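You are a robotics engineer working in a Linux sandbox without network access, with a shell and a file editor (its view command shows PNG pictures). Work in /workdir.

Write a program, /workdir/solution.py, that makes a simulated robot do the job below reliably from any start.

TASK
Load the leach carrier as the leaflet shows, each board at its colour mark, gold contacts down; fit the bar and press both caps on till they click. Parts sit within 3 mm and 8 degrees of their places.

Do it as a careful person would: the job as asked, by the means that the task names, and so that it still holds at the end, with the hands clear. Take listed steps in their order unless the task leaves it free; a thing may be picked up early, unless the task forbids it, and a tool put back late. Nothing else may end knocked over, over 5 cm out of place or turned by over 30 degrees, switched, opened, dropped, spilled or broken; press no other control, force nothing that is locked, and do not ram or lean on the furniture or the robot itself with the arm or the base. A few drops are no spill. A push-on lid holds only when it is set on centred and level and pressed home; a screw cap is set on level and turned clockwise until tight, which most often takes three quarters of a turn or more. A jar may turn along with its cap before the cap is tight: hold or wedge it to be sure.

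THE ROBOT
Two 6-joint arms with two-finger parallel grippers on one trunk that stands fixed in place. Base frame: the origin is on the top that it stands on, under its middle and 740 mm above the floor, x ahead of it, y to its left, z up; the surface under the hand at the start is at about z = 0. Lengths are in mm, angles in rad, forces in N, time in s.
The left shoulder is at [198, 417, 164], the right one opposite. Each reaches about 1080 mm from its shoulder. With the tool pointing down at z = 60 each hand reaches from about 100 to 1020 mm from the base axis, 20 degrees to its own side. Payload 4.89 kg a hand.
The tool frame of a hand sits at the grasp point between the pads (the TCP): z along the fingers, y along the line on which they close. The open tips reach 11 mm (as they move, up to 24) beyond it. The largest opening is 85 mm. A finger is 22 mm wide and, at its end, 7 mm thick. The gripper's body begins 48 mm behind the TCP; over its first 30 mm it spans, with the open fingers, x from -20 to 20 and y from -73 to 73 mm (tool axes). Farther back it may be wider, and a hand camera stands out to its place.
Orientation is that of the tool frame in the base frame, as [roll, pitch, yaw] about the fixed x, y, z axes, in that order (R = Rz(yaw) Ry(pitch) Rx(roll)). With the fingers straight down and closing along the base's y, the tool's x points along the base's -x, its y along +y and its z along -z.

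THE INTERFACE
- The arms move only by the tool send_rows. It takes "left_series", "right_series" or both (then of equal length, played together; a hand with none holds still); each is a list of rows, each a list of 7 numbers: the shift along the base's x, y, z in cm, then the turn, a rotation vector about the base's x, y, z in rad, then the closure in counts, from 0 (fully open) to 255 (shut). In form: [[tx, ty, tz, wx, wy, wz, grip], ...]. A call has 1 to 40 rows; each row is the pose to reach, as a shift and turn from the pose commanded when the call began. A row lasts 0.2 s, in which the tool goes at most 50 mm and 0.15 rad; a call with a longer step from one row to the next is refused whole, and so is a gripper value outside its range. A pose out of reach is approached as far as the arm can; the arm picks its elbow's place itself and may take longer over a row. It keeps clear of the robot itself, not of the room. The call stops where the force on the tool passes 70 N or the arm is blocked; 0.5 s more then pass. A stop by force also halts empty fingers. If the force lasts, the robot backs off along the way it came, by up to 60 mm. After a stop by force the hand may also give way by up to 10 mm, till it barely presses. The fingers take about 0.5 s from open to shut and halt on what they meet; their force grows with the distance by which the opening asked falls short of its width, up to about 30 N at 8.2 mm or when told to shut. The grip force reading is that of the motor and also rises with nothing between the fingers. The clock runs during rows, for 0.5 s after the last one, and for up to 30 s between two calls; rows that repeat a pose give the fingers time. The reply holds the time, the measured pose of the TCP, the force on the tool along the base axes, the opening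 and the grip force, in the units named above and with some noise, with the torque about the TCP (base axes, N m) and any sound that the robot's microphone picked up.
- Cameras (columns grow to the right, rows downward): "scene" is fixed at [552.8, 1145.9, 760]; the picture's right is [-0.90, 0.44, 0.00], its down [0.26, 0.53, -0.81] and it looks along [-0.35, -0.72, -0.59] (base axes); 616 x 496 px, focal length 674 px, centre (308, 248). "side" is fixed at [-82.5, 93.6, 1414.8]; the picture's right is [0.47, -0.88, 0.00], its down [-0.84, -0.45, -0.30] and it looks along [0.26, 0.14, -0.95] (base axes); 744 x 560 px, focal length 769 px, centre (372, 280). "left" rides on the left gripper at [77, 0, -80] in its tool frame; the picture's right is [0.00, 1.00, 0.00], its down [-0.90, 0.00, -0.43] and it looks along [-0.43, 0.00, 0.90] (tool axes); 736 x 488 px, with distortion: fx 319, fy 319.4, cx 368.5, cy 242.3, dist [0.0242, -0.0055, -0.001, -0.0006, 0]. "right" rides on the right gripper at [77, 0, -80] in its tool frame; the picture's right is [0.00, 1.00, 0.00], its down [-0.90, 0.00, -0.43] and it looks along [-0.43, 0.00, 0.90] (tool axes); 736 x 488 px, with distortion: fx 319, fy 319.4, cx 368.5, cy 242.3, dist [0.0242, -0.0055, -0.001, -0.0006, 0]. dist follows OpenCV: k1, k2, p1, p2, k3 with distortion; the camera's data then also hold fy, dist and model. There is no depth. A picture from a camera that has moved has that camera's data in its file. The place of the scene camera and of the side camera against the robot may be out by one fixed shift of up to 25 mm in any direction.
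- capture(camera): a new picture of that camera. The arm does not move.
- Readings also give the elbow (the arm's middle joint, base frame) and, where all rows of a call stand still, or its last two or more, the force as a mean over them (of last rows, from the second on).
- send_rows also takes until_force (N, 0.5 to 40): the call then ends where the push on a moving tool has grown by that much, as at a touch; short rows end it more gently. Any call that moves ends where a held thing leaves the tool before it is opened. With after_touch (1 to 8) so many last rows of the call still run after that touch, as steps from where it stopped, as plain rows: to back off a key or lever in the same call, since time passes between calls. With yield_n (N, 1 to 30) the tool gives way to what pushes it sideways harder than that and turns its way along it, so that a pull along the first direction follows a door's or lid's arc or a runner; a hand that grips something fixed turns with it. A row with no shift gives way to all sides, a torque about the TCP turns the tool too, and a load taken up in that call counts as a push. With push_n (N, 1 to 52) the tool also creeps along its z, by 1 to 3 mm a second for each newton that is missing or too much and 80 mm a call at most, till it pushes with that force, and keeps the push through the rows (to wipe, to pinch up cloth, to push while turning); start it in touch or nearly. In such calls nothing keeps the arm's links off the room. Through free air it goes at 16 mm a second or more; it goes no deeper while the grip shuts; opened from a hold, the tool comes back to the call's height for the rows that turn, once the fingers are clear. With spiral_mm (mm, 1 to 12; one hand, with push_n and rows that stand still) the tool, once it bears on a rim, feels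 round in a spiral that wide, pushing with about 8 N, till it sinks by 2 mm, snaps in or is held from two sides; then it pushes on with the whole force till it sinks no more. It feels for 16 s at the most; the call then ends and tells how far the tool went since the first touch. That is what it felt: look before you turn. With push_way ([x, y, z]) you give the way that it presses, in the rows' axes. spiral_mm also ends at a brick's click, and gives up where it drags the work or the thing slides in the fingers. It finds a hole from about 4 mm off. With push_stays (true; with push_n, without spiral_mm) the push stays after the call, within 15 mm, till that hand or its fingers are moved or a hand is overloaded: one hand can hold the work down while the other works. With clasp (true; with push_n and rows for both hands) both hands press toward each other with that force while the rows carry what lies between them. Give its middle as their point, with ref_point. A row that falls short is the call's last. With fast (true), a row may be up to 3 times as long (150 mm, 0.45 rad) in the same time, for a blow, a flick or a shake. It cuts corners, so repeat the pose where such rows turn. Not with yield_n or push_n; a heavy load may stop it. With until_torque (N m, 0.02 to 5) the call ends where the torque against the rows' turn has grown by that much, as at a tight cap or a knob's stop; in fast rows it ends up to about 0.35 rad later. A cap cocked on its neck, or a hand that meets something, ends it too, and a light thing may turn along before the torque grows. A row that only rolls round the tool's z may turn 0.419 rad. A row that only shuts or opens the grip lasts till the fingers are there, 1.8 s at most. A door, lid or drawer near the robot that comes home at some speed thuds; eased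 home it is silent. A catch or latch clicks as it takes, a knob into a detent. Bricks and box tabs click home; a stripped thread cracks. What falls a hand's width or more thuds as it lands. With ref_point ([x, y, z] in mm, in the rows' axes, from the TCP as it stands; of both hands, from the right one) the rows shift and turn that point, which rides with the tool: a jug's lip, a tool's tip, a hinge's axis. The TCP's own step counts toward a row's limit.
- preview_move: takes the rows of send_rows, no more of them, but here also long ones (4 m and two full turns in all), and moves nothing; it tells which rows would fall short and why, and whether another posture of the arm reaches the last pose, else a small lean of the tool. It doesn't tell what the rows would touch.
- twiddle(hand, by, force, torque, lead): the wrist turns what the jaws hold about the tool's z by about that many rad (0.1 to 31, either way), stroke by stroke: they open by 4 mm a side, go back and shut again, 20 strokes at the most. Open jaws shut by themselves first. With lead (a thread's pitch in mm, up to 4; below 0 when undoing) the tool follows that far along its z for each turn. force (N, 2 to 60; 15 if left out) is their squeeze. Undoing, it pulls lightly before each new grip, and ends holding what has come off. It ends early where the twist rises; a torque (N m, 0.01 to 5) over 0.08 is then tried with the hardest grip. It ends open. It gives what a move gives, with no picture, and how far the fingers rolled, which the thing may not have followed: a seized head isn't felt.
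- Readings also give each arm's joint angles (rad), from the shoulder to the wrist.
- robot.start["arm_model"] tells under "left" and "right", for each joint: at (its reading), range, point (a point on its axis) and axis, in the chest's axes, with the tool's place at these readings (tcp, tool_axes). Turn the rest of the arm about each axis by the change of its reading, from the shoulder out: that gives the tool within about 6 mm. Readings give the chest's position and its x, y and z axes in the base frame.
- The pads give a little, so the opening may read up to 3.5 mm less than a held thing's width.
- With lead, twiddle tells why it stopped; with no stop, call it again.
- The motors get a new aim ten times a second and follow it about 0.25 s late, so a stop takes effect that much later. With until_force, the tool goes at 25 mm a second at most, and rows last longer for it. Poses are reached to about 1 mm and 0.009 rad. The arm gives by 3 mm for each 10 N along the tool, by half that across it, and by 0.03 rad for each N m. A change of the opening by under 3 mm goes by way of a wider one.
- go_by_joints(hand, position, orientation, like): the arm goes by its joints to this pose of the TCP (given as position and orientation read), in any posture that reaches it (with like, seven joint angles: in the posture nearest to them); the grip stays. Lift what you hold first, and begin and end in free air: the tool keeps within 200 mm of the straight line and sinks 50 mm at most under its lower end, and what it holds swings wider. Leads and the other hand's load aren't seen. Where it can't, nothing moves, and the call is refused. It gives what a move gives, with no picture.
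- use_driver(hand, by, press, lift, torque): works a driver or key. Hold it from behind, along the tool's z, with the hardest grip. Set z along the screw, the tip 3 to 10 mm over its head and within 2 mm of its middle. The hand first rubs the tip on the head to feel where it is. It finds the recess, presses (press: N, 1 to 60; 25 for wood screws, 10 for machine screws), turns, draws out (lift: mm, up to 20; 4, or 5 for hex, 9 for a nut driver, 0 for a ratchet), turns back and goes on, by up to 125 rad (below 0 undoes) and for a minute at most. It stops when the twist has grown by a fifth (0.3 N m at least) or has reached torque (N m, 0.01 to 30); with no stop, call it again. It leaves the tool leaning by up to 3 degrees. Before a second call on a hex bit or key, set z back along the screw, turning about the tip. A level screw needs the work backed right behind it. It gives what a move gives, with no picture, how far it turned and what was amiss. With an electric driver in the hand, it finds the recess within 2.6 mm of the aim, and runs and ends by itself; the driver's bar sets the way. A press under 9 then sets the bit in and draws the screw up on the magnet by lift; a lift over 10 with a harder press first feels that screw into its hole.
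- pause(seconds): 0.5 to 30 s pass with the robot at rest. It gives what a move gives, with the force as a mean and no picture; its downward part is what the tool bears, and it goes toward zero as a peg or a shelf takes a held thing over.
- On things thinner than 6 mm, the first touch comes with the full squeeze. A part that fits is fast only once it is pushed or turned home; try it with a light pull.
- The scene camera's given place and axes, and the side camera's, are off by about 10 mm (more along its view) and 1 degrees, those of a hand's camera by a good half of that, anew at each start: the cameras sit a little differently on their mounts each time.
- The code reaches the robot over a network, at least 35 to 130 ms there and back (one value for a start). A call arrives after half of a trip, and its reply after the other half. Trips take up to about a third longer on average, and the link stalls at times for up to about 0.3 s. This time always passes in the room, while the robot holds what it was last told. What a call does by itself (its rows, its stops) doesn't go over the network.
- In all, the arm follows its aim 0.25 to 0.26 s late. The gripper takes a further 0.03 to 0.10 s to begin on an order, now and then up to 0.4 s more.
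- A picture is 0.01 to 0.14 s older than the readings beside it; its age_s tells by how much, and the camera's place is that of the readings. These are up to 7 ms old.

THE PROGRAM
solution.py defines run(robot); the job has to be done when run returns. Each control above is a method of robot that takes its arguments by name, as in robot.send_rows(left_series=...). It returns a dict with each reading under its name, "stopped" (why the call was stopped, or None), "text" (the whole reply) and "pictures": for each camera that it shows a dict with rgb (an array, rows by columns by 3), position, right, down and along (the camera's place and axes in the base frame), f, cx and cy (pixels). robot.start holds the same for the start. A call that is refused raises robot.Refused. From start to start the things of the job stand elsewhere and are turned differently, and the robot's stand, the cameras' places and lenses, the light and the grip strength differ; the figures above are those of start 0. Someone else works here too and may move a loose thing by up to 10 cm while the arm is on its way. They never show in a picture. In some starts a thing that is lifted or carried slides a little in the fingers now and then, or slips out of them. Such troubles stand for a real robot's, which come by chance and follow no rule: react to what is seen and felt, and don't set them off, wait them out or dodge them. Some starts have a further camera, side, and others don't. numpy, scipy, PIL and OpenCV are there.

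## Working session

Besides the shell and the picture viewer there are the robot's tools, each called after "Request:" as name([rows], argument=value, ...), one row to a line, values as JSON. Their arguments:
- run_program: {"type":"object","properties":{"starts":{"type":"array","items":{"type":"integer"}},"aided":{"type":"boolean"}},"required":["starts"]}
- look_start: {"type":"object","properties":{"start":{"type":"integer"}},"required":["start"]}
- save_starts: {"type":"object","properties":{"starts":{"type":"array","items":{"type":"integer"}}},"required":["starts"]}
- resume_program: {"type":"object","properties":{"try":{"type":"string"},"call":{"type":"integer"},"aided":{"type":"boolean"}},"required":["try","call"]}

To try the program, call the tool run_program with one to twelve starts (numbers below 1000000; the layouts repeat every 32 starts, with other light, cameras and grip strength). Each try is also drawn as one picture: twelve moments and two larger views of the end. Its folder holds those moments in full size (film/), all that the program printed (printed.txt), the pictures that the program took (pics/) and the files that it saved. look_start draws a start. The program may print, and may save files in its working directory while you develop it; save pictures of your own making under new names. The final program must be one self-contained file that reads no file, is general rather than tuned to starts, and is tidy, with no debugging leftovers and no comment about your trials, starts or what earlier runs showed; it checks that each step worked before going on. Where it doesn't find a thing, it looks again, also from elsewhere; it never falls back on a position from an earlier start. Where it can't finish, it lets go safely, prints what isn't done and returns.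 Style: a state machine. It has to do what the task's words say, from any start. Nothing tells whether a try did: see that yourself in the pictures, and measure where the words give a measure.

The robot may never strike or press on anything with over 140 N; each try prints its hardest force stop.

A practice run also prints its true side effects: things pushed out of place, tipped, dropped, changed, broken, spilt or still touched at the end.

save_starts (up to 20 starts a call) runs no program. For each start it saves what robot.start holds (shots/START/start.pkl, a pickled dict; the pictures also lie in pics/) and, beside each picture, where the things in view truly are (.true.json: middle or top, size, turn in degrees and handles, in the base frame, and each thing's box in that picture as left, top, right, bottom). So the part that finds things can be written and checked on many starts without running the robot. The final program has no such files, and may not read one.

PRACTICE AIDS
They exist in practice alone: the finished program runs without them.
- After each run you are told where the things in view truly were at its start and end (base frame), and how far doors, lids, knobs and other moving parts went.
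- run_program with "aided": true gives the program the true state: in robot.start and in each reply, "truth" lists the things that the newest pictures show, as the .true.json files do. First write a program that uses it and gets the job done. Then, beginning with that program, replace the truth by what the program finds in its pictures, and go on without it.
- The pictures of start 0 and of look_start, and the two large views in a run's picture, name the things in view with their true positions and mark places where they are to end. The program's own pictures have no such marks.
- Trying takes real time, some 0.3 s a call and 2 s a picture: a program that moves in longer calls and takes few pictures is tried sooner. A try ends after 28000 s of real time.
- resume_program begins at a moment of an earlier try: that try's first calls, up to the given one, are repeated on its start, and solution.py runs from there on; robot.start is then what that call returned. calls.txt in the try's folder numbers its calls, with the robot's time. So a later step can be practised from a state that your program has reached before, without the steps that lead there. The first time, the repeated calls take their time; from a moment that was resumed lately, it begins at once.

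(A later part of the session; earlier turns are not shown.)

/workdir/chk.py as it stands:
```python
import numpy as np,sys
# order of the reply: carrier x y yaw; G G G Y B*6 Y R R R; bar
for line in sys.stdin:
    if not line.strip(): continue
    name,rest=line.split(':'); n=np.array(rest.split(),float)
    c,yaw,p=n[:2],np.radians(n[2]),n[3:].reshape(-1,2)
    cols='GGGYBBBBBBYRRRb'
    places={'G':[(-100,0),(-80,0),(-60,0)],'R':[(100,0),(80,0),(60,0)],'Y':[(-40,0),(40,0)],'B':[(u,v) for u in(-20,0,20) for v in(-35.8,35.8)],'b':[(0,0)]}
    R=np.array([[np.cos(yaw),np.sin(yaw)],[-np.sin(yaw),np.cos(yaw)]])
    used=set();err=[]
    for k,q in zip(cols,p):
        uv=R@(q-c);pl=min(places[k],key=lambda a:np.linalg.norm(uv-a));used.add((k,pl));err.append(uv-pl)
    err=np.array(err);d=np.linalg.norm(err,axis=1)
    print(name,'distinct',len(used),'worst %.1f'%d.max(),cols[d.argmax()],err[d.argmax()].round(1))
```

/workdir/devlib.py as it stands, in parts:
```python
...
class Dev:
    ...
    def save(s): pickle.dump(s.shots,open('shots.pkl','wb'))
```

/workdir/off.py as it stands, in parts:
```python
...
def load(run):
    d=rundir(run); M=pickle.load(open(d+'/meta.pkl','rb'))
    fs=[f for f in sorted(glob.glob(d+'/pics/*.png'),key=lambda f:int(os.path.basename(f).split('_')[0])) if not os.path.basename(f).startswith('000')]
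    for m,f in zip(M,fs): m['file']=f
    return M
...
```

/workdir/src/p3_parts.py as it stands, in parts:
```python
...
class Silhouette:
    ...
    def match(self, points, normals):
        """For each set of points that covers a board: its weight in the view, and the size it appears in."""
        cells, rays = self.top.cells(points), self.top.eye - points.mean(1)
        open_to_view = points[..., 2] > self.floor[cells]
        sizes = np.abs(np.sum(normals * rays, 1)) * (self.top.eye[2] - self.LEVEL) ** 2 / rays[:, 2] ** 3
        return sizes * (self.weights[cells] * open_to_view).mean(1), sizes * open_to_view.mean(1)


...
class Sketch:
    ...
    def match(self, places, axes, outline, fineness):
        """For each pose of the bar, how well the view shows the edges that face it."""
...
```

Request:
run_program(starts=[260,261,262,263,264,265,266,267,268,269,270,271])

```text
start 260: the program ran to its end; ended at 940 s after 639 calls; force stops 0; side effects: none; picture: runs/062_start260/film.png
truly, at the start (base frame, mm): leach carrier middle [340.0, 139.0, 29.0], turned 88.0 degrees; green desktop board middle [385.0, 424.0, 23.0], turned -5.0 degrees; green desktop board middle [377.0, 337.0, 23.0], turned -5.0 degrees; green desktop board middle [344.0, -96.0, 23.0], turned 2.0 degrees; yellow divider middle [379.0, 359.0, 23.0], turned -5.0 degrees; blue laptop board middle [347.0, 405.0, 23.0], turned -5.0 degrees; blue laptop board middle [419.0, 399.0, 23.0], turned -5.0 degrees; blue laptop board middle [308.0, -75.0, 23.0], turned 2.0 degrees; blue laptop board middle [380.0, -73.0, 23.0], turned 2.0 degrees; blue laptop board middle [310.0, -163.0, 23.0], turned 2.0 degrees; blue laptop board middle [382.0, -161.0, 23.0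], turned 2.0 degrees; yellow divider middle [345.0, -118.0, 23.0], turned 2.0 degrees; red desktop board middle [386.0, 446.0, 23.0], turned -5.0 degrees; red desktop board middle [381.0, 381.0, 23.0], turned -5.0 degrees; red desktop board middle [345.0, -140.0, 23.0], turned 2.0 degrees; grey clamp bar middle [471.0, 136.0, 24.0], turned -93.0 degrees
truly, at the end (base frame, mm): leach carrier middle [291.0, 99.0, 29.0], turned 88.0 degrees; green desktop board middle [287.0, 20.0, 23.0], turned 178.0 degrees; green desktop board middle [289.0, 39.0, 23.0], turned 178.0 degrees; green desktop board middle [286.0, -1.0, 23.0], turned 178.0 degrees; yellow divider middle [293.0, 139.0, 23.0], turned -2.0 degrees; blue laptop board middle [256.0, 99.0, 23.0], turned 178.0 degrees; blue laptop board middle [255.0, 80.0, 23.0], turned 178.0 degrees; blue laptop board middle [327.0, 97.0, 23.0], turned 178.0 degrees; blue laptop board middle [328.0, 117.0, 23.0], turned 178.0 degrees; blue laptop board middle [256.0, 120.0, 23.0], turned 177.0 degrees; blue laptop board middle [327.0, 78.0, 23.0], turned 178.0 degrees; yellow divider middle [289.0, 58.0, 23.0], turned 178.0 degrees; red desktop board middle [295.0, 178.0, 23.0], turned 178.0 degrees; red desktop board middle [294.0, 159.0, 23.0], turned 178.0 degrees; red desktop board middle [296.0, 199.0, 23.0], turned 178.0 degrees; grey clamp bar middle [291.0, 99.0, 63.0], turned -92.0 degrees
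CALIBRATE: the left camera could not be calibrated
INSERT_BOARD: a part slipped out of the fingers
INSERT_BOARD: a part slipped out of the fingers
The carrier is loaded and closed.

start 261: the program ran to its end; ended at 730 s after 515 calls; force stops 0; side effects: none; picture: runs/062_start261/film.png
truly, at the start (base frame, mm): leach carrier middle [193.0, 133.0, 29.0], turned -176.0 degrees; green desktop board middle [389.0, 363.0, 23.0], turned -25.0 degrees; green desktop board middle [352.0, 284.0, 23.0], turned -25.0 degrees; green desktop board middle [355.0, -33.0, 23.0], turned -5.0 degrees; yellow divider middle [361.0, 304.0, 23.0], turned -25.0 degrees; blue laptop board middle [347.0, 359.0, 23.0], turned -25.0 degrees; blue laptop board middle [412.0, 328.0, 23.0], turned -25.0 degrees; blue laptop board middle [321.0, -8.0, 23.0], turned -5.0 degrees; blue laptop board middle [393.0, -14.0, 23.0], turned -5.0 degrees; blue laptop board middle [314.0, -96.0, 23.0], turned -5.0 degrees; blue laptop board middle [386.0, -102.0, 23.0], turned -5.0 degrees; yellow divider middle [353.0, -55.0, 23.0], turned -5.0 degrees; red desktop board middle [398.0, 383.0, 23.0], turned -25.0 degrees; red desktop board middle [370.0, 323.0, 23.0], turned -25.0 degrees; red desktop board middle [352.0, -77.0, 23.0], turned -5.0 degrees; grey clamp bar middle [492.0, 59.0, 24.0], turned 82.0 degrees
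truly, at the end (base frame, mm): leach carrier middle [193.0, 132.0, 29.0], turned -176.0 degrees; green desktop board middle [253.0, 136.0, 23.0], turned -86.0 degrees; green desktop board middle [271.0, 138.0, 23.0], turned -86.0 degrees; green desktop board middle [292.0, 140.0, 23.0], turned -86.0 degrees; yellow divider middle [232.0, 134.0, 23.0], turned 94.0 degrees; blue laptop board middle [176.0, 95.0, 23.0], turned -86.0 degrees; blue laptop board middle [195.0, 96.0, 23.0], turned -86.0 degrees; blue laptop board middle [170.0, 167.0, 23.0], turned -86.0 degrees; blue laptop board middle [215.0, 97.0, 23.0], turned -85.0 degrees; blue laptop board middle [210.0, 169.0, 23.0], turned -86.0 degrees; blue laptop board middle [190.0, 168.0, 23.0], turned -86.0 degrees; yellow divider middle [152.0, 128.0, 23.0], turned 94.0 degrees; red desktop board middle [112.0, 126.0, 23.0], turned -86.0 degrees; red desktop board middle [133.0, 128.0, 23.0], turned -86.0 degrees; red desktop board middle [93.0, 124.0, 23.0], turned -86.0 degrees; grey clamp bar middle [193.0, 132.0, 63.0], turned -176.0 degrees
The carrier is loaded and closed.

start 262: the program ran to its end; ended at 769 s after 536 calls; force stops 0; side effects: none; picture: runs/062_start262/film.png
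truly, at the start (base frame, mm): leach carrier middle [342.0, 127.0, 29.0], turned -91.0 degrees; green desktop board middle [283.0, 428.0, 23.0], turned -13.0 degrees; green desktop board middle [264.0, 343.0, 23.0], turned -13.0 degrees; green desktop board middle [303.0, -124.0, 23.0], turned 11.0 degrees; yellow divider middle [268.0, 364.0, 23.0], turned -13.0 degrees; blue laptop board middle [243.0, 415.0, 23.0], turned -13.0 degrees; blue laptop board middle [313.0, 399.0, 23.0], turned -13.0 degrees; blue laptop board middle [263.0, -109.0, 23.0], turned 11.0 degrees; blue laptop board middle [334.0, -96.0, 23.0], turned 11.0 degrees; blue laptop board middle [280.0, -196.0, 23.0], turned 11.0 degrees; blue laptop board middle [350.0, -182.0, 23.0], turned 11.0 degrees; yellow divider middle [307.0, -146.0, 23.0], turned 11.0 degrees; red desktop board middle [288.0, 450.0, 23.0], turned -13.0 degrees; red desktop board middle [273.0, 386.0, 23.0], turned -13.0 degrees; red desktop board middle [311.0, -167.0, 23.0], turned 11.0 degrees; grey clamp bar middle [491.0, 317.0, 24.0], turned -92.0 degrees
truly, at the end (base frame, mm): leach carrier middle [342.0, 127.0, 29.0], turned -91.0 degrees; green desktop board middle [342.0, 206.0, 23.0], turned -1.0 degrees; green desktop board middle [343.0, 187.0, 23.0], turned -1.0 degrees; green desktop board middle [344.0, 227.0, 23.0], turned -1.0 degrees; yellow divider middle [341.0, 87.0, 23.0], turned -1.0 degrees; blue laptop board middle [305.0, 129.0, 23.0], turned -1.0 degrees; blue laptop board middle [306.0, 149.0, 23.0], turned -1.0 degrees; blue laptop board middle [377.0, 146.0, 23.0], turned -1.0 degrees; blue laptop board middle [377.0, 107.0, 23.0], turned -1.0 degrees; blue laptop board middle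 [306.0, 107.0, 23.0], turned -1.0 degrees; blue laptop board middle [377.0, 127.0, 23.0], turned -1.0 degrees; yellow divider middle [342.0, 167.0, 23.0], turned -1.0 degrees; red desktop board middle [339.0, 27.0, 23.0], turned -1.0 degrees; red desktop board middle [340.0, 46.0, 23.0], turned -1.0 degrees; red desktop board middle [340.0, 67.0, 23.0], turned -1.0 degrees; grey clamp bar middle [342.0, 127.0, 63.0], turned 89.0 degrees
The carrier is loaded and closed.

start 263: the program ran to its end; ended at 795 s after 586 calls; force stops 0; side effects: none; picture: runs/062_start263/film.png
truly, at the start (base frame, mm): leach carrier middle [252.0, 116.0, 29.0], turned -64.0 degrees; green desktop board middle [363.0, 439.0, 23.0], turned 4.0 degrees; green desktop board middle [369.0, 352.0, 23.0], turned 4.0 degrees; green desktop board middle [357.0, -125.0, 23.0], turned 20.0 degrees; yellow divider middle [368.0, 373.0, 23.0], turned 4.0 degrees; blue laptop board middle [329.0, 415.0, 23.0], turned 4.0 degrees; blue laptop board middle [401.0, 420.0, 23.0], turned 4.0 degrees; blue laptop board middle [315.0, -116.0, 23.0], turned 20.0 degrees; blue laptop board middle [383.0, -92.0, 23.0], turned 20.0 degrees; blue laptop board middle [345.0, -199.0, 23.0], turned 20.0 degrees; blue laptop board middle [413.0, -175.0, 23.0], turned 20.0 degrees; yellow divider middle [364.0, -146.0, 23.0], turned 20.0 degrees; red desktop board middle [362.0, 461.0, 23.0], turned 4.0 degrees; red desktop board middle [366.0, 395.0, 23.0], turned 4.0 degrees; red desktop board middle [372.0, -166.0, 23.0], turned 20.0 degrees; grey clamp bar middle [437.0, 166.0, 24.0], turned -86.0 degrees
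truly, at the end (base frame, mm): leach carrier middle [252.0, 116.0, 29.0], turned -63.0 degrees; green desktop board middle [217.0, 188.0, 23.0], turned 27.0 degrees; green desktop board middle [226.0, 170.0, 23.0], turned 27.0 degrees; green desktop board middle [208.0, 206.0, 23.0], turned 27.0 degrees; yellow divider middle [235.0, 153.0, 23.0], turned 27.0 degrees; blue laptop board middle [285.0, 132.0, 23.0], turned 27.0 degrees; blue laptop board middle [276.0, 150.0, 23.0], turned 27.0 degrees; blue laptop board middle [221.0, 100.0, 23.0], turned 27.0 degrees; blue laptop board middle [294.0, 114.0, 23.0], turned 27.0 degrees; blue laptop board middle [229.0, 82.0, 23.0], turned 27.0 degrees; blue laptop board middle [210.0, 119.0, 23.0], turned 27.0 degrees; yellow divider middle [271.0, 82.0, 23.0], turned 27.0 degrees; red desktop board middle [280.0, 62.0, 23.0], turned 27.0 degrees; red desktop board middle [287.0, 45.0, 23.0], turned 27.0 degrees; red desktop board middle [297.0, 26.0, 23.0], turned 27.0 degrees; grey clamp bar middle [253.0, 117.0, 63.0], turned -63.0 degrees
The carrier is loaded and closed.

start 264: the program ran to its end; ended at 811 s after 590 calls; force stops 0; side effects: none; picture: runs/062_start264/film.png
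truly, at the start (base frame, mm): leach carrier middle [251.0, 147.0, 29.0], turned 153.0 degrees; green desktop board middle [250.0, 423.0, 23.0], turned -11.0 degrees; green desktop board middle [233.0, 337.0, 23.0], turned -11.0 degrees; green desktop board middle [235.0, -87.0, 23.0], turned -22.0 degrees; yellow divider middle [237.0, 359.0, 23.0], turned -11.0 degrees; blue laptop board middle [210.0, 409.0, 23.0], turned -11.0 degrees; blue laptop board middle [281.0, 395.0, 23.0], turned -11.0 degrees; blue laptop board middle [209.0, -53.0, 23.0], turned -22.0 degrees; blue laptop board middle [276.0, -80.0, 23.0], turned -22.0 degrees; blue laptop board middle [176.0, -134.0, 23.0], turned -22.0 degrees; blue laptop board middle [243.0, -162.0, 23.0], turned -22.0 degrees; yellow divider middle [226.0, -107.0, 23.0], turned -22.0 degrees; red desktop board middle [254.0, 445.0, 23.0], turned -11.0 degrees; red desktop board middle [241.0, 380.0, 23.0], turned -11.0 degrees; red desktop board middle [218.0, -128.0, 23.0], turned -22.0 degrees; grey clamp bar middle [483.0, 68.0, 24.0], turned -87.0 degrees
truly, at the end (base frame, mm): leach carrier middle [251.0, 147.0, 29.0], turned 153.0 degrees; green desktop board middle [304.0, 121.0, 23.0], turned -117.0 degrees; green desktop board middle [321.0, 111.0, 23.0], turned -117.0 degrees; green desktop board middle [339.0, 100.0, 23.0], turned -117.0 degrees; yellow divider middle [286.0, 129.0, 23.0], turned 63.0 degrees; blue laptop board middle [216.0, 123.0, 23.0], turned -117.0 degrees; blue laptop board middle [250.0, 189.0, 23.0], turned -117.0 degrees; blue laptop board middle [235.0, 115.0, 23.0], turned -117.0 degrees; blue laptop board middle [268.0, 179.0, 23.0], turned -117.0 degrees; blue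 laptop board middle [252.0, 106.0, 23.0], turned -117.0 degrees; blue laptop board middle [285.0, 169.0, 23.0], turned -117.0 degrees; yellow divider middle [216.0, 165.0, 23.0], turned 63.0 degrees; red desktop board middle [198.0, 173.0, 23.0], turned -117.0 degrees; red desktop board middle [180.0, 185.0, 23.0], turned -117.0 degrees; red desktop board middle [162.0, 193.0, 23.0], turned -117.0 degrees; grey clamp bar middle [251.0, 146.0, 63.0], turned -27.0 degrees
INSERT_BOARD: something is in the way of a board
INSERT_BOARD: something is in the way of a board
The carrier is loaded and closed.

start 265: the program ran to its end; ended at 865 s after 570 calls; force stops 0; side effects: none; picture: runs/062_start265/film.png
truly, at the start (base frame, mm): leach carrier middle [276.0, 138.0, 29.0], turned 22.0 degrees; green desktop board middle [305.0, 445.0, 23.0], turned -2.0 degrees; green desktop board middle [302.0, 357.0, 23.0], turned -2.0 degrees; green desktop board middle [267.0, -45.0, 23.0], turned 1.0 degrees; yellow divider middle [303.0, 379.0, 23.0], turned -2.0 degrees; blue laptop board middle [268.0, 424.0, 23.0], turned -2.0 degrees; blue laptop board middle [340.0, 422.0, 23.0], turned -2.0 degrees; blue laptop board middle [230.0, -23.0, 23.0], turned 1.0 degrees; blue laptop board middle [302.0, -22.0, 23.0], turned 1.0 degrees; blue laptop board middle [232.0, -111.0, 23.0], turned 1.0 degrees; blue laptop board middle [304.0, -110.0, 23.0], turned 1.0 degrees; yellow divider middle [267.0, -67.0, 23.0], turned 1.0 degrees; red desktop board middle [306.0, 467.0, 23.0], turned -2.0 degrees; red desktop board middle [304.0, 401.0, 23.0], turned -2.0 degrees; red desktop board middle [267.0, -89.0, 23.0], turned 1.0 degrees; grey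 clamp bar middle [493.0, 100.0, 24.0], turned -95.0 degrees
truly, at the end (base frame, mm): leach carrier middle [276.0, 138.0, 29.0], turned 22.0 degrees; green desktop board middle [220.0, 115.0, 23.0], turned 112.0 degrees; green desktop board middle [202.0, 108.0, 23.0], turned 112.0 degrees; green desktop board middle [183.0, 101.0, 23.0], turned 112.0 degrees; yellow divider middle [239.0, 124.0, 23.0], turned -68.0 degrees; blue laptop board middle [270.0, 97.0, 23.0], turned 112.0 degrees; blue laptop board middle [280.0, 180.0, 23.0], turned 112.0 degrees; blue laptop board middle [308.0, 112.0, 23.0], turned 112.0 degrees; blue laptop board middle [290.0, 105.0, 23.0], turned 112.0 degrees; blue laptop board middle [262.0, 173.0, 23.0], turned 112.0 degrees; blue laptop board middle [243.0, 164.0, 23.0], turned 112.0 degrees; yellow divider middle [312.0, 154.0, 23.0], turned 112.0 degrees; red desktop board middle [331.0, 160.0, 23.0], turned 112.0 degrees; red desktop board middle [349.0, 167.0, 23.0], turned 112.0 degrees; red desktop board middle [369.0, 175.0, 23.0], turned 112.0 degrees; grey clamp bar middle [276.0, 139.0, 63.0], turned 22.0 degrees
PICK_BOARD: a part slipped out of the fingers
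The carrier is loaded and closed.

start 266: the program ran to its end; ended at 850 s after 578 calls; force stops 0; side effects: none; picture: runs/062_start266/film.png
truly, at the start (base frame, mm): leach carrier middle [267.0, 119.0, 29.0], turned 133.0 degrees; green desktop board middle [314.0, 404.0, 23.0], turned -2.0 degrees; green desktop board middle [311.0, 316.0, 23.0], turned -2.0 degrees; green desktop board middle [338.0, -95.0, 23.0], turned -2.0 degrees; yellow divider middle [312.0, 338.0, 23.0], turned -2.0 degrees; blue laptop board middle [277.0, 383.0, 23.0], turned -2.0 degrees; blue laptop board middle [349.0, 381.0, 23.0], turned -2.0 degrees; blue laptop board middle [303.0, -71.0, 23.0], turned -2.0 degrees; blue laptop board middle [375.0, -74.0, 23.0], turned -2.0 degrees; blue laptop board middle [299.0, -159.0, 23.0], turned -2.0 degrees; blue laptop board middle [371.0, -162.0, 23.0], turned -2.0 degrees; yellow divider middle [337.0, -117.0, 23.0], turned -2.0 degrees; red desktop board middle [315.0, 426.0, 23.0], turned -2.0 degrees; red desktop board middle [312.0, 360.0, 23.0], turned -2.0 degrees; red desktop board middle [336.0, -139.0, 23.0], turned -2.0 degrees; grey clamp bar middle [477.0, 152.0, 24.0], turned -85.0 degrees
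truly, at the end (base frame, mm): leach carrier middle [267.0, 119.0, 29.0], turned 133.0 degrees; green desktop board middle [309.0, 75.0, 23.0], turned -137.0 degrees; green desktop board middle [321.0, 61.0, 23.0], turned -137.0 degrees; green desktop board middle [335.0, 46.0, 23.0], turned -137.0 degrees; yellow divider middle [239.0, 147.0, 23.0], turned 43.0 degrees; blue laptop board middle [308.0, 128.0, 23.0], turned -137.0 degrees; blue laptop board middle [256.0, 79.0, 23.0], turned -137.0 degrees; blue laptop board middle [241.0, 95.0, 23.0], turned -137.0 degrees; blue laptop board middle [293.0, 143.0, 23.0], turned -137.0 degrees; blue laptop board middle [228.0, 109.0, 23.0], turned -137.0 degrees; blue laptop board middle [279.0, 158.0, 23.0], turned -137.0 degrees; yellow divider middle [295.0, 90.0, 23.0], turned -137.0 degrees; red desktop board middle [225.0, 162.0, 23.0], turned -137.0 degrees; red desktop board middle [211.0, 177.0, 23.0], turned -137.0 degrees; red desktop board middle [198.0, 191.0, 23.0], turned -137.0 degrees; grey clamp bar middle [267.0, 119.0, 63.0], turned -46.0 degrees
PICK_BOARD: the fingers met something on their way to a part
The carrier is loaded and closed.

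start 267: the program ran to its end; ended at 786 s after 531 calls; force stops 0; side effects: none; picture: runs/062_start267/film.png
truly, at the start (base frame, mm): leach carrier middle [227.0, 126.0, 29.0], turned -166.0 degrees; green desktop board middle [324.0, 374.0, 23.0], turned 2.0 degrees; green desktop board middle [327.0, 286.0, 23.0], turned 2.0 degrees; green desktop board middle [241.0, -100.0, 23.0], turned -24.0 degrees; yellow divider middle [326.0, 308.0, 23.0], turned 2.0 degrees; blue laptop board middle [288.0, 351.0, 23.0], turned 2.0 degrees; blue laptop board middle [360.0, 353.0, 23.0], turned 2.0 degrees; blue laptop board middle [217.0, -66.0, 23.0], turned -24.0 degrees; blue laptop board middle [283.0, -94.0, 23.0], turned -24.0 degrees; blue laptop board middle [182.0, -146.0, 23.0], turned -24.0 degrees; blue laptop board middle [248.0, -175.0, 23.0], turned -24.0 degrees; yellow divider middle [232.0, -120.0, 23.0], turned -24.0 degrees; red desktop board middle [323.0, 396.0, 23.0], turned 2.0 degrees; red desktop board middle [325.0, 330.0, 23.0], turned 2.0 degrees; red desktop board middle [224.0, -140.0, 23.0], turned -24.0 degrees; grey clamp bar middle [460.0, 96.0, 24.0], turned -89.0 degrees
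truly, at the end (base frame, mm): leach carrier middle [227.0, 126.0, 29.0], turned -166.0 degrees; green desktop board middle [286.0, 139.0, 23.0], turned -76.0 degrees; green desktop board middle [306.0, 144.0, 23.0], turned -76.0 degrees; green desktop board middle [325.0, 150.0, 23.0], turned -76.0 degrees; yellow divider middle [188.0, 116.0, 23.0], turned -76.0 degrees; blue laptop board middle [236.0, 91.0, 23.0], turned -76.0 degrees; blue laptop board middle [216.0, 85.0, 23.0], turned -76.0 degrees; blue laptop board middle [200.0, 156.0, 23.0], turned -76.0 degrees; blue laptop board middle [255.0, 96.0, 23.0], turned -76.0 degrees; blue laptop board middle [238.0, 166.0, 23.0], turned -76.0 degrees; blue laptop board middle [218.0, 161.0, 23.0], turned -76.0 degrees; yellow divider middle [266.0, 135.0, 23.0], turned -76.0 degrees; red desktop board middle [149.0, 108.0, 23.0], turned -76.0 degrees; red desktop board middle [169.0, 112.0, 23.0], turned -76.0 degrees; red desktop board middle [130.0, 103.0, 23.0], turned -76.0 degrees; grey clamp bar middle [228.0, 126.0, 63.0], turned 14.0 degrees
The carrier is loaded and closed.

start 268: the program ran to its end; ended at 860 s after 571 calls; force stops 0; side effects: none; picture: runs/062_start268/film.png
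truly, at the start (base frame, mm): leach carrier middle [222.0, 119.0, 29.0], turned 2.0 degrees; green desktop board middle [268.0, 376.0, 23.0], turned -16.0 degrees; green desktop board middle [243.0, 291.0, 23.0], turned -16.0 degrees; green desktop board middle [287.0, -49.0, 23.0], turned -18.0 degrees; yellow divider middle [249.0, 312.0, 23.0], turned -16.0 degrees; blue laptop board middle [227.0, 365.0, 23.0], turned -16.0 degrees; blue laptop board middle [296.0, 344.0, 23.0], turned -16.0 degrees; blue laptop board middle [259.0, -17.0, 23.0], turned -18.0 degrees; blue laptop board middle [328.0, -40.0, 23.0], turned -18.0 degrees; blue laptop board middle [232.0, -101.0, 23.0], turned -18.0 degrees; blue laptop board middle [300.0, -123.0, 23.0], turned -18.0 degrees; yellow divider middle [280.0, -70.0, 23.0], turned -18.0 degrees; red desktop board middle [274.0, 397.0, 23.0], turned -16.0 degrees; red desktop board middle [255.0, 333.0, 23.0], turned -16.0 degrees; red desktop board middle [273.0, -91.0, 23.0], turned -18.0 degrees; grey clamp bar middle [423.0, 170.0, 24.0], turned -90.0 degrees
truly, at the end (base frame, mm): leach carrier middle [222.0, 120.0, 29.0], turned 2.0 degrees; green desktop board middle [162.0, 119.0, 23.0], turned 92.0 degrees; green desktop board middle [142.0, 117.0, 23.0], turned 92.0 degrees; green desktop board middle [122.0, 117.0, 23.0], turned 92.0 degrees; yellow divider middle [181.0, 119.0, 23.0], turned -88.0 degrees; blue laptop board middle [243.0, 84.0, 23.0], turned 92.0 degrees; blue laptop board middle [223.0, 83.0, 23.0], turned 92.0 degrees; blue laptop board middle [221.0, 156.0, 23.0], turned 92.0 degrees; blue laptop board middle [201.0, 154.0, 23.0], turned 92.0 degrees; blue laptop board middle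 [203.0, 82.0, 23.0], turned 92.0 degrees; blue laptop board middle [241.0, 156.0, 23.0], turned 92.0 degrees; yellow divider middle [262.0, 121.0, 23.0], turned -88.0 degrees; red desktop board middle [302.0, 122.0, 23.0], turned 92.0 degrees; red desktop board middle [282.0, 122.0, 23.0], turned 92.0 degrees; red desktop board middle [322.0, 122.0, 23.0], turned 92.0 degrees; grey clamp bar middle [223.0, 120.0, 63.0], turned 2.0 degrees
PICK_BOARD: a part slipped out of the fingers
The carrier is loaded and closed.

start 269: the program ran to its end; ended at 882 s after 624 calls; force stops 0; side effects: none; picture: runs/062_start269/film.png
truly, at the start (base frame, mm): leach carrier middle [227.0, 79.0, 29.0], turned -166.0 degrees; green desktop board middle [326.0, 388.0, 23.0], turned -26.0 degrees; green desktop board middle [287.0, 309.0, 23.0], turned -26.0 degrees; green desktop board middle [321.0, -116.0, 23.0], turned 1.0 degrees; yellow divider middle [297.0, 328.0, 23.0], turned -26.0 degrees; blue laptop board middle [284.0, 384.0, 23.0], turned -26.0 degrees; blue laptop board middle [349.0, 352.0, 23.0], turned -26.0 degrees; blue laptop board middle [284.0, -95.0, 23.0], turned 1.0 degrees; blue laptop board middle [356.0, -94.0, 23.0], turned 1.0 degrees; blue laptop board middle [286.0, -183.0, 23.0], turned 1.0 degrees; blue laptop board middle [358.0, -182.0, 23.0], turned 1.0 degrees; yellow divider middle [321.0, -138.0, 23.0], turned 1.0 degrees; red desktop board middle [336.0, 407.0, 23.0], turned -26.0 degrees; red desktop board middle [307.0, 348.0, 23.0], turned -26.0 degrees; red desktop board middle [322.0, -160.0, 23.0], turned 1.0 degrees; grey clamp bar middle [453.0, 105.0, 24.0], turned -93.0 degrees
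truly, at the end (base frame, mm): leach carrier middle [229.0, 80.0, 29.0], turned -166.0 degrees; green desktop board middle [287.0, 95.0, 23.0], turned -76.0 degrees; green desktop board middle [306.0, 100.0, 23.0], turned -76.0 degrees; green desktop board middle [325.0, 105.0, 23.0], turned -76.0 degrees; yellow divider middle [189.0, 70.0, 23.0], turned 104.0 degrees; blue laptop board middle [239.0, 120.0, 23.0], turned -76.0 degrees; blue laptop board middle [218.0, 41.0, 23.0], turned -76.0 degrees; blue laptop board middle [257.0, 49.0, 23.0], turned -76.0 degrees; blue laptop board middle [238.0, 45.0, 23.0], turned -76.0 degrees; blue laptop board middle [220.0, 114.0, 23.0], turned -76.0 degrees; blue laptop board middle [200.0, 110.0, 23.0], turned -76.0 degrees; yellow divider middle [269.0, 90.0, 23.0], turned -76.0 degrees; red desktop board middle [151.0, 61.0, 23.0], turned -76.0 degrees; red desktop board middle [170.0, 66.0, 23.0], turned -76.0 degrees; red desktop board middle [131.0, 56.0, 23.0], turned -76.0 degrees; grey clamp bar middle [229.0, 81.0, 63.0], turned 14.0 degrees
PICK_BOARD: the fingers met something on their way to a part
The carrier is loaded and closed.

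start 270: the program ran to its end; ended at 849 s after 586 calls; force stops 0; side effects: none; picture: runs/062_start270/film.png
truly, at the start (base frame, mm): leach carrier middle [222.0, 176.0, 29.0], turned 18.0 degrees; green desktop board middle [233.0, 424.0, 23.0], turned 13.0 degrees; green desktop board middle [253.0, 338.0, 23.0], turned 13.0 degrees; green desktop board middle [277.0, -71.0, 23.0], turned 8.0 degrees; yellow divider middle [248.0, 359.0, 23.0], turned 13.0 degrees; blue laptop board middle [203.0, 394.0, 23.0], turned 13.0 degrees; blue laptop board middle [273.0, 410.0, 23.0], turned 13.0 degrees; blue laptop board middle [238.0, -54.0, 23.0], turned 8.0 degrees; blue laptop board middle [309.0, -44.0, 23.0], turned 8.0 degrees; blue laptop board middle [250.0, -141.0, 23.0], turned 8.0 degrees; blue laptop board middle [321.0, -131.0, 23.0], turned 8.0 degrees; yellow divider middle [280.0, -93.0, 23.0], turned 8.0 degrees; red desktop board middle [228.0, 445.0, 23.0], turned 13.0 degrees; red desktop board middle [243.0, 381.0, 23.0], turned 13.0 degrees; red desktop board middle [283.0, -115.0, 23.0], turned 8.0 degrees; grey clamp bar middle [430.0, 145.0, 24.0], turned -88.0 degrees
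truly, at the end (base frame, mm): leach carrier middle [221.0, 176.0, 29.0], turned 18.0 degrees; green desktop board middle [164.0, 158.0, 23.0], turned 108.0 degrees; green desktop board middle [146.0, 151.0, 23.0], turned 108.0 degrees; green desktop board middle [126.0, 144.0, 23.0], turned 108.0 degrees; yellow divider middle [181.0, 164.0, 23.0], turned -72.0 degrees; blue laptop board middle [231.0, 142.0, 23.0], turned 108.0 degrees; blue laptop board middle [252.0, 147.0, 23.0], turned 108.0 degrees; blue laptop board middle [210.0, 211.0, 23.0], turned 108.0 degrees; blue laptop board middle [191.0, 205.0, 23.0], turned 108.0 degrees; blue laptop board middle [213.0, 135.0, 23.0], turned 108.0 degrees; blue laptop board middle [229.0, 215.0, 23.0], turned 108.0 degrees; yellow divider middle [259.0, 188.0, 23.0], turned 108.0 degrees; red desktop board middle [297.0, 200.0, 23.0], turned 108.0 degrees; red desktop board middle [278.0, 194.0, 23.0], turned 108.0 degrees; red desktop board middle [316.0, 206.0, 23.0], turned 108.0 degrees; grey clamp bar middle [220.0, 175.0, 63.0], turned 18.0 degrees
PICK_BOARD: the fingers met something on their way to a part
PICK_BOARD: the fingers met something on their way to a part
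The carrier is loaded and closed.

start 271: the program ran to its end; ended at 761 s after 518 calls; force stops 0; side effects: none; picture: runs/062_start271/film.png
truly, at the start (base frame, mm): leach carrier middle [237.0, 116.0, 29.0], turned -79.0 degrees; green desktop board middle [256.0, 423.0, 23.0], turned -5.0 degrees; green desktop board middle [249.0, 335.0, 23.0], turned -5.0 degrees; green desktop board middle [393.0, -110.0, 23.0], turned 4.0 degrees; yellow divider middle [251.0, 357.0, 23.0], turned -5.0 degrees; blue laptop board middle [218.0, 404.0, 23.0], turned -5.0 degrees; blue laptop board middle [290.0, 398.0, 23.0], turned -5.0 degrees; blue laptop board middle [356.0, -90.0, 23.0], turned 4.0 degrees; blue laptop board middle [428.0, -85.0, 23.0], turned 4.0 degrees; blue laptop board middle [362.0, -178.0, 23.0], turned 4.0 degrees; blue laptop board middle [434.0, -173.0, 23.0], turned 4.0 degrees; yellow divider middle [395.0, -132.0, 23.0], turned 4.0 degrees; red desktop board middle [258.0, 445.0, 23.0], turned -5.0 degrees; red desktop board middle [252.0, 379.0, 23.0], turned -5.0 degrees; red desktop board middle [396.0, -154.0, 23.0], turned 4.0 degrees; grey clamp bar middle [406.0, 97.0, 24.0], turned 77.0 degrees
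truly, at the end (base frame, mm): leach carrier middle [237.0, 116.0, 29.0], turned -79.0 degrees; green desktop board middle [222.0, 195.0, 23.0], turned 11.0 degrees; green desktop board middle [226.0, 175.0, 23.0], turned 11.0 degrees; green desktop board middle [219.0, 214.0, 23.0], turned 11.0 degrees; yellow divider middle [244.0, 77.0, 23.0], turned -169.0 degrees; blue laptop board middle [201.0, 109.0, 23.0], turned 11.0 degrees; blue laptop board middle [197.0, 129.0, 23.0], turned 11.0 degrees; blue laptop board middle [269.0, 143.0, 23.0], turned 11.0 degrees; blue laptop board middle [275.0, 102.0, 23.0], turned 11.0 degrees; blue laptop board middle [206.0, 90.0, 23.0], turned 11.0 degrees; blue laptop board middle [271.0, 123.0, 23.0], turned 11.0 degrees; yellow divider middle [229.0, 155.0, 23.0], turned 11.0 degrees; red desktop board middle [247.0, 58.0, 23.0], turned 11.0 degrees; red desktop board middle [252.0, 39.0, 23.0], turned 11.0 degrees; red desktop board middle [255.0, 18.0, 23.0], turned 11.0 degrees; grey clamp bar middle [237.0, 116.0, 63.0], turned 101.0 degrees
The carrier is loaded and closed.
```

```bash
cd /workdir && cp solution.py final_run62.py && python3 chk.py <<E
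260: 291 99 88  287 20 289 39 286 -1 293 139 256 99 255 80 327 97 328 117 256 120 327 78 289 58 295 178 294 159 296 199 291 99
261: 193 132 -176  253 136 271 138 292 140 232 134 176 95 195 96 170 167 215 97 210 169 190 168 152 128 112 126 133 128 93 124 193 132
262: 342 127 -91  342 206 343 187 344 227 341 87 305 129 306 149 377 146 377 107 306 107 377 127 342 167 339 27 340 46 340 67 342 127
263: 252 116 -63  217 188 226 170 208 206 235 153 285 132 276 150 221 100 294 114 229 82 210 119 271 82 280 62 287 45 297 26 253 117
264: 251 147 153  304 121 321 111 339 100 286 129 216 123 250 189 235 115 268 179 252 106 285 169 216 165 198 173 180 185 162 193 251 146
265: 276 138 22  220 115 202 108 183 101 239 124 270 97 280 180 308 112 290 105 262 173 243 164 312 154 331 160 349 167 369 175 276 139
266: 267 119 133  309 75 321 61 335 46 239 147 308 128 256 79 241 95 293 143 228 109 279 158 295 90 225 162 211 177 198 191 267 119
267: 227 126 -166  286 139 306 144 325 150 188 116 236 91 216 85 200 156 255 96 238 166 218 161 266 135 149 108 169 112 130 103 228 126
268: 222 120 2  162 119 142 117 122 117 181 119 243 84 223 83 221 156 201 154 203 82 241 156 262 121 302 122 282 122 322 122 223 120
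269: 229 80 -166  287 95 306 100 325 105 189 70 239 120 218 41 257 49 238 45 220 114 200 110 269 90 151 61 170 66 131 56 229 81
270: 221 176 18  164 158 146 151 126 144 181 164 231 142 252 147 210 211 191 205 213 135 229 215 259 188 297 200 278 194 316 206 220 175
271: 237 116 -79  222 195 226 175 219 214 244 77 201 109 197 129 269 143 275 102 206 90 271 123 229 155 247 58 252 39 255 18 237 116
E
cat runs/062_start260/printed.txt; head -60 runs/062_start260/calls.txt | cut -c1-160; ls runs/062_start260/pics/*.png | head -40
```

```text
260 distinct 15 worst 1.5 G [0.9 1.2]
261 distinct 15 worst 1.9 G [ 1.8 -0.5]
262 distinct 15 worst 1.8 B [-1.4 -1.2]
263 distinct 15 worst 1.8 Y [-1.1  1.5]
264 distinct 15 worst 1.9 G [0.3 1.9]
265 distinct 15 worst 1.9 B [0.1 1.9]
266 distinct 15 worst 1.8 B [-1.8 -0.5]
267 distinct 15 worst 1.9 G [-1.   1.6]
268 distinct 15 worst 1.5 B [-0.3 -1.5]
269 distinct 15 worst 1.3 G [ 0.8 -1. ]
270 distinct 15 worst 2.0 Y [-1.8  0.9]
271 distinct 15 worst 1.7 R [-1.2 -1.3]
CALIBRATE: the left camera could not be calibrated
INSERT_BOARD: a part slipped out of the fingers
INSERT_BOARD: a part slipped out of the fingers
The carrier is loaded and closed.
1 0.1 s preview_move
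2 4.1 s send_rows
3 4.1 s preview_move
4 8.3 s send_rows
5 8.4 s capture
6 8.8 s preview_move
7 14.2 s send_rows
8 14.3 s capture
9 14.4 s preview_move
10 19.4 s send_rows
11 23.7 s send_rows
12 23.8 s capture
13 23.9 s preview_move
14 27.9 s send_rows
15 28.0 s capture
16 28.1 s preview_move
17 32.4 s send_rows
18 32.5 s capture
19 33.5 s preview_move
20 37.3 s send_rows
21 37.4 s capture
22 37.7 s preview_move
23 43.1 s send_rows
24 43.2 s capture
25 43.3 s preview_move
26 48.2 s send_rows
27 53.0 s send_rows
28 53.1 s capture
29 53.2 s preview_move
30 57.5 s send_rows
31 57.6 s capture
32 57.7 s preview_move
33 62.1 s send_rows
34 62.2 s capture
35 63.0 s preview_move
36 66.8 s send_rows
37 66.9 s preview_move
38 71.1 s send_rows
39 71.2 s capture
40 71.3 s preview_move
41 75.6 s send_rows
42 75.7 s capture
43 75.8 s preview_move
44 80.8 s send_rows
45 85.6 s send_rows
46 85.6 s capture
47 85.7 s preview_move
48 90.1 s send_rows
49 90.2 s capture
50 91.1 s preview_move
51 95.5 s send_rows
52 95.5 s preview_move
53 96.9 s send_rows
54 97.0 s capture
55 98.1 s preview_move
56 102.6 s send_rows
57 102.7 s capture
58 104.8 s send_rows
59 104.9 s preview_move
60 109.3 s send_rows
runs/062_start260/pics/000_left.png
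runs/062_start260/pics/000_right.png
runs/062_start260/pics/000_scene.png
runs/062_start260/pics/000_side.png
runs/062_start260/pics/006_left.png
runs/062_start260/pics/010_left.png
runs/062_start260/pics/015_left.png
runs/062_start260/pics/019_left.png
runs/062_start260/pics/022_left.png
runs/062_start260/pics/026_left.png
runs/062_start260/pics/030_left.png
runs/062_start260/pics/035_left.png
runs/062_start260/pics/039_left.png
runs/062_start260/pics/042_left.png
runs/062_start260/pics/049_right.png
runs/062_start260/pics/052_right.png
runs/062_start260/pics/057_right.png
runs/062_start260/pics/061_right.png
runs/062_start260/pics/067_left.png
runs/062_start260/pics/071_left.png
runs/062_start260/pics/076_left.png
runs/062_start260/pics/079_left.png
runs/062_start260/pics/084_left.png
runs/062_start260/pics/090_left.png
runs/062_start260/pics/098_left.png
runs/062_start260/pics/106_left.png
runs/062_start260/pics/110_left.png
runs/062_start260/pics/113_left.png
runs/062_start260/pics/116_left.png
runs/062_start260/pics/121_left.png
runs/062_start260/pics/149_left.png
runs/062_start260/pics/160_left.png
runs/062_start260/pics/170_left.png
runs/062_start260/pics/181_left.png
runs/062_start260/pics/191_left.png
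runs/062_start260/pics/198_left.png
runs/062_start260/pics/210_left.png
runs/062_start260/pics/220_left.png
runs/062_start260/pics/228_left.png
runs/062_start260/pics/240_left.png
```

View /workdir/runs/062_start260/film.png

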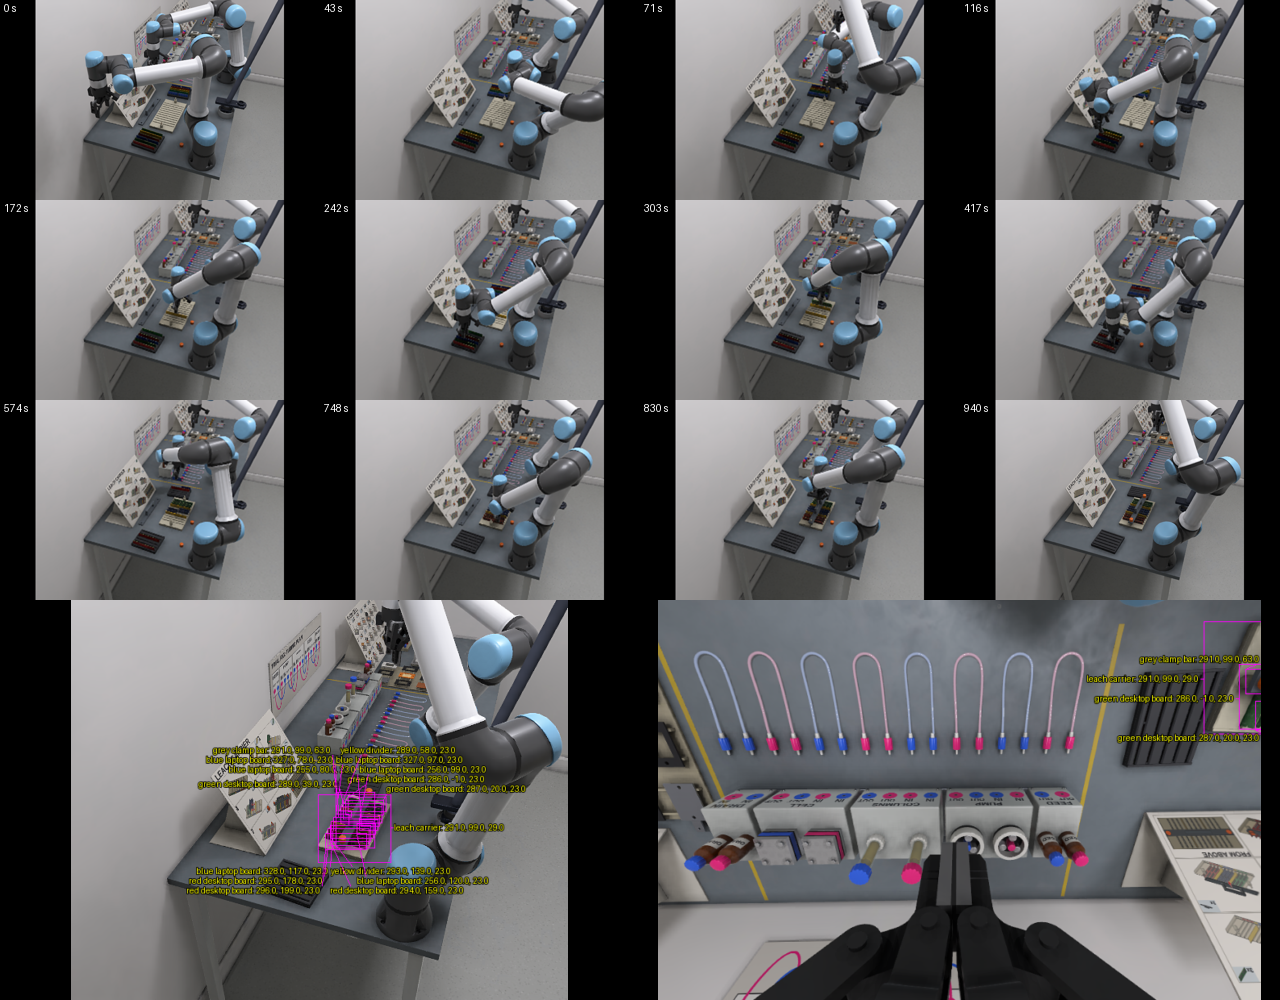

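```bash
cd /workdir && python3 - <<'E'
import glob, re, json, os
from PIL import Image, ImageDraw
def num(p): return int(re.match(r'(\d+)', os.path.basename(p)).group(1))
W,H=552,366
im=Image.new('RGB',(3*W,4*H))
for i,s in enumerate(range(260,272)):
    p=sorted(glob.glob(f'runs/062_start{s}/pics/*.png'),key=num)[-1]
    t=Image.open(p).convert('RGB').resize((W,H)); ImageDraw.Draw(t).text((5,5),str(s),fill=(255,255,0))
    im.paste(t,((i%3)*W,(i//3)*H))
im.save('v/close62.png')
ps=[p for p in sorted(glob.glob('runs/062_start260/pics/*_left.png'),key=num) if 0<num(p)<=42]
W,H=368,244
im=Image.new('RGB',(5*W,2*H))
for i,p in enumerate(ps):
    t=Image.open(p).convert('RGB').resize((W,H)); ImageDraw.Draw(t).text((5,5),os.path.basename(p),fill=(255,255,0))
    im.paste(t,((i%5)*W,(i//5)*H))
    j=p[:-4]+'.json'
    if os.path.exists(j): print(os.path.basename(p), json.load(open(j)).get('position'))
im.save('v/cal260.png')
E
```

```text
006_left.png [96.4, 236.4, 716.9]
010_left.png [229.0, 108.2, 319.4]
015_left.png [447.9, 177.6, 192.5]
019_left.png [435.1, 189.6, 319.0]
022_left.png [213.2, 155.8, 191.6]
026_left.png [93.9, 237.6, 720.0]
030_left.png [184.2, 66.7, 319.6]
035_left.png [405.2, 103.6, 192.9]
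039_left.png [386.4, 150.2, 316.2]
042_left.png [165.1, 115.6, 194.6]
```

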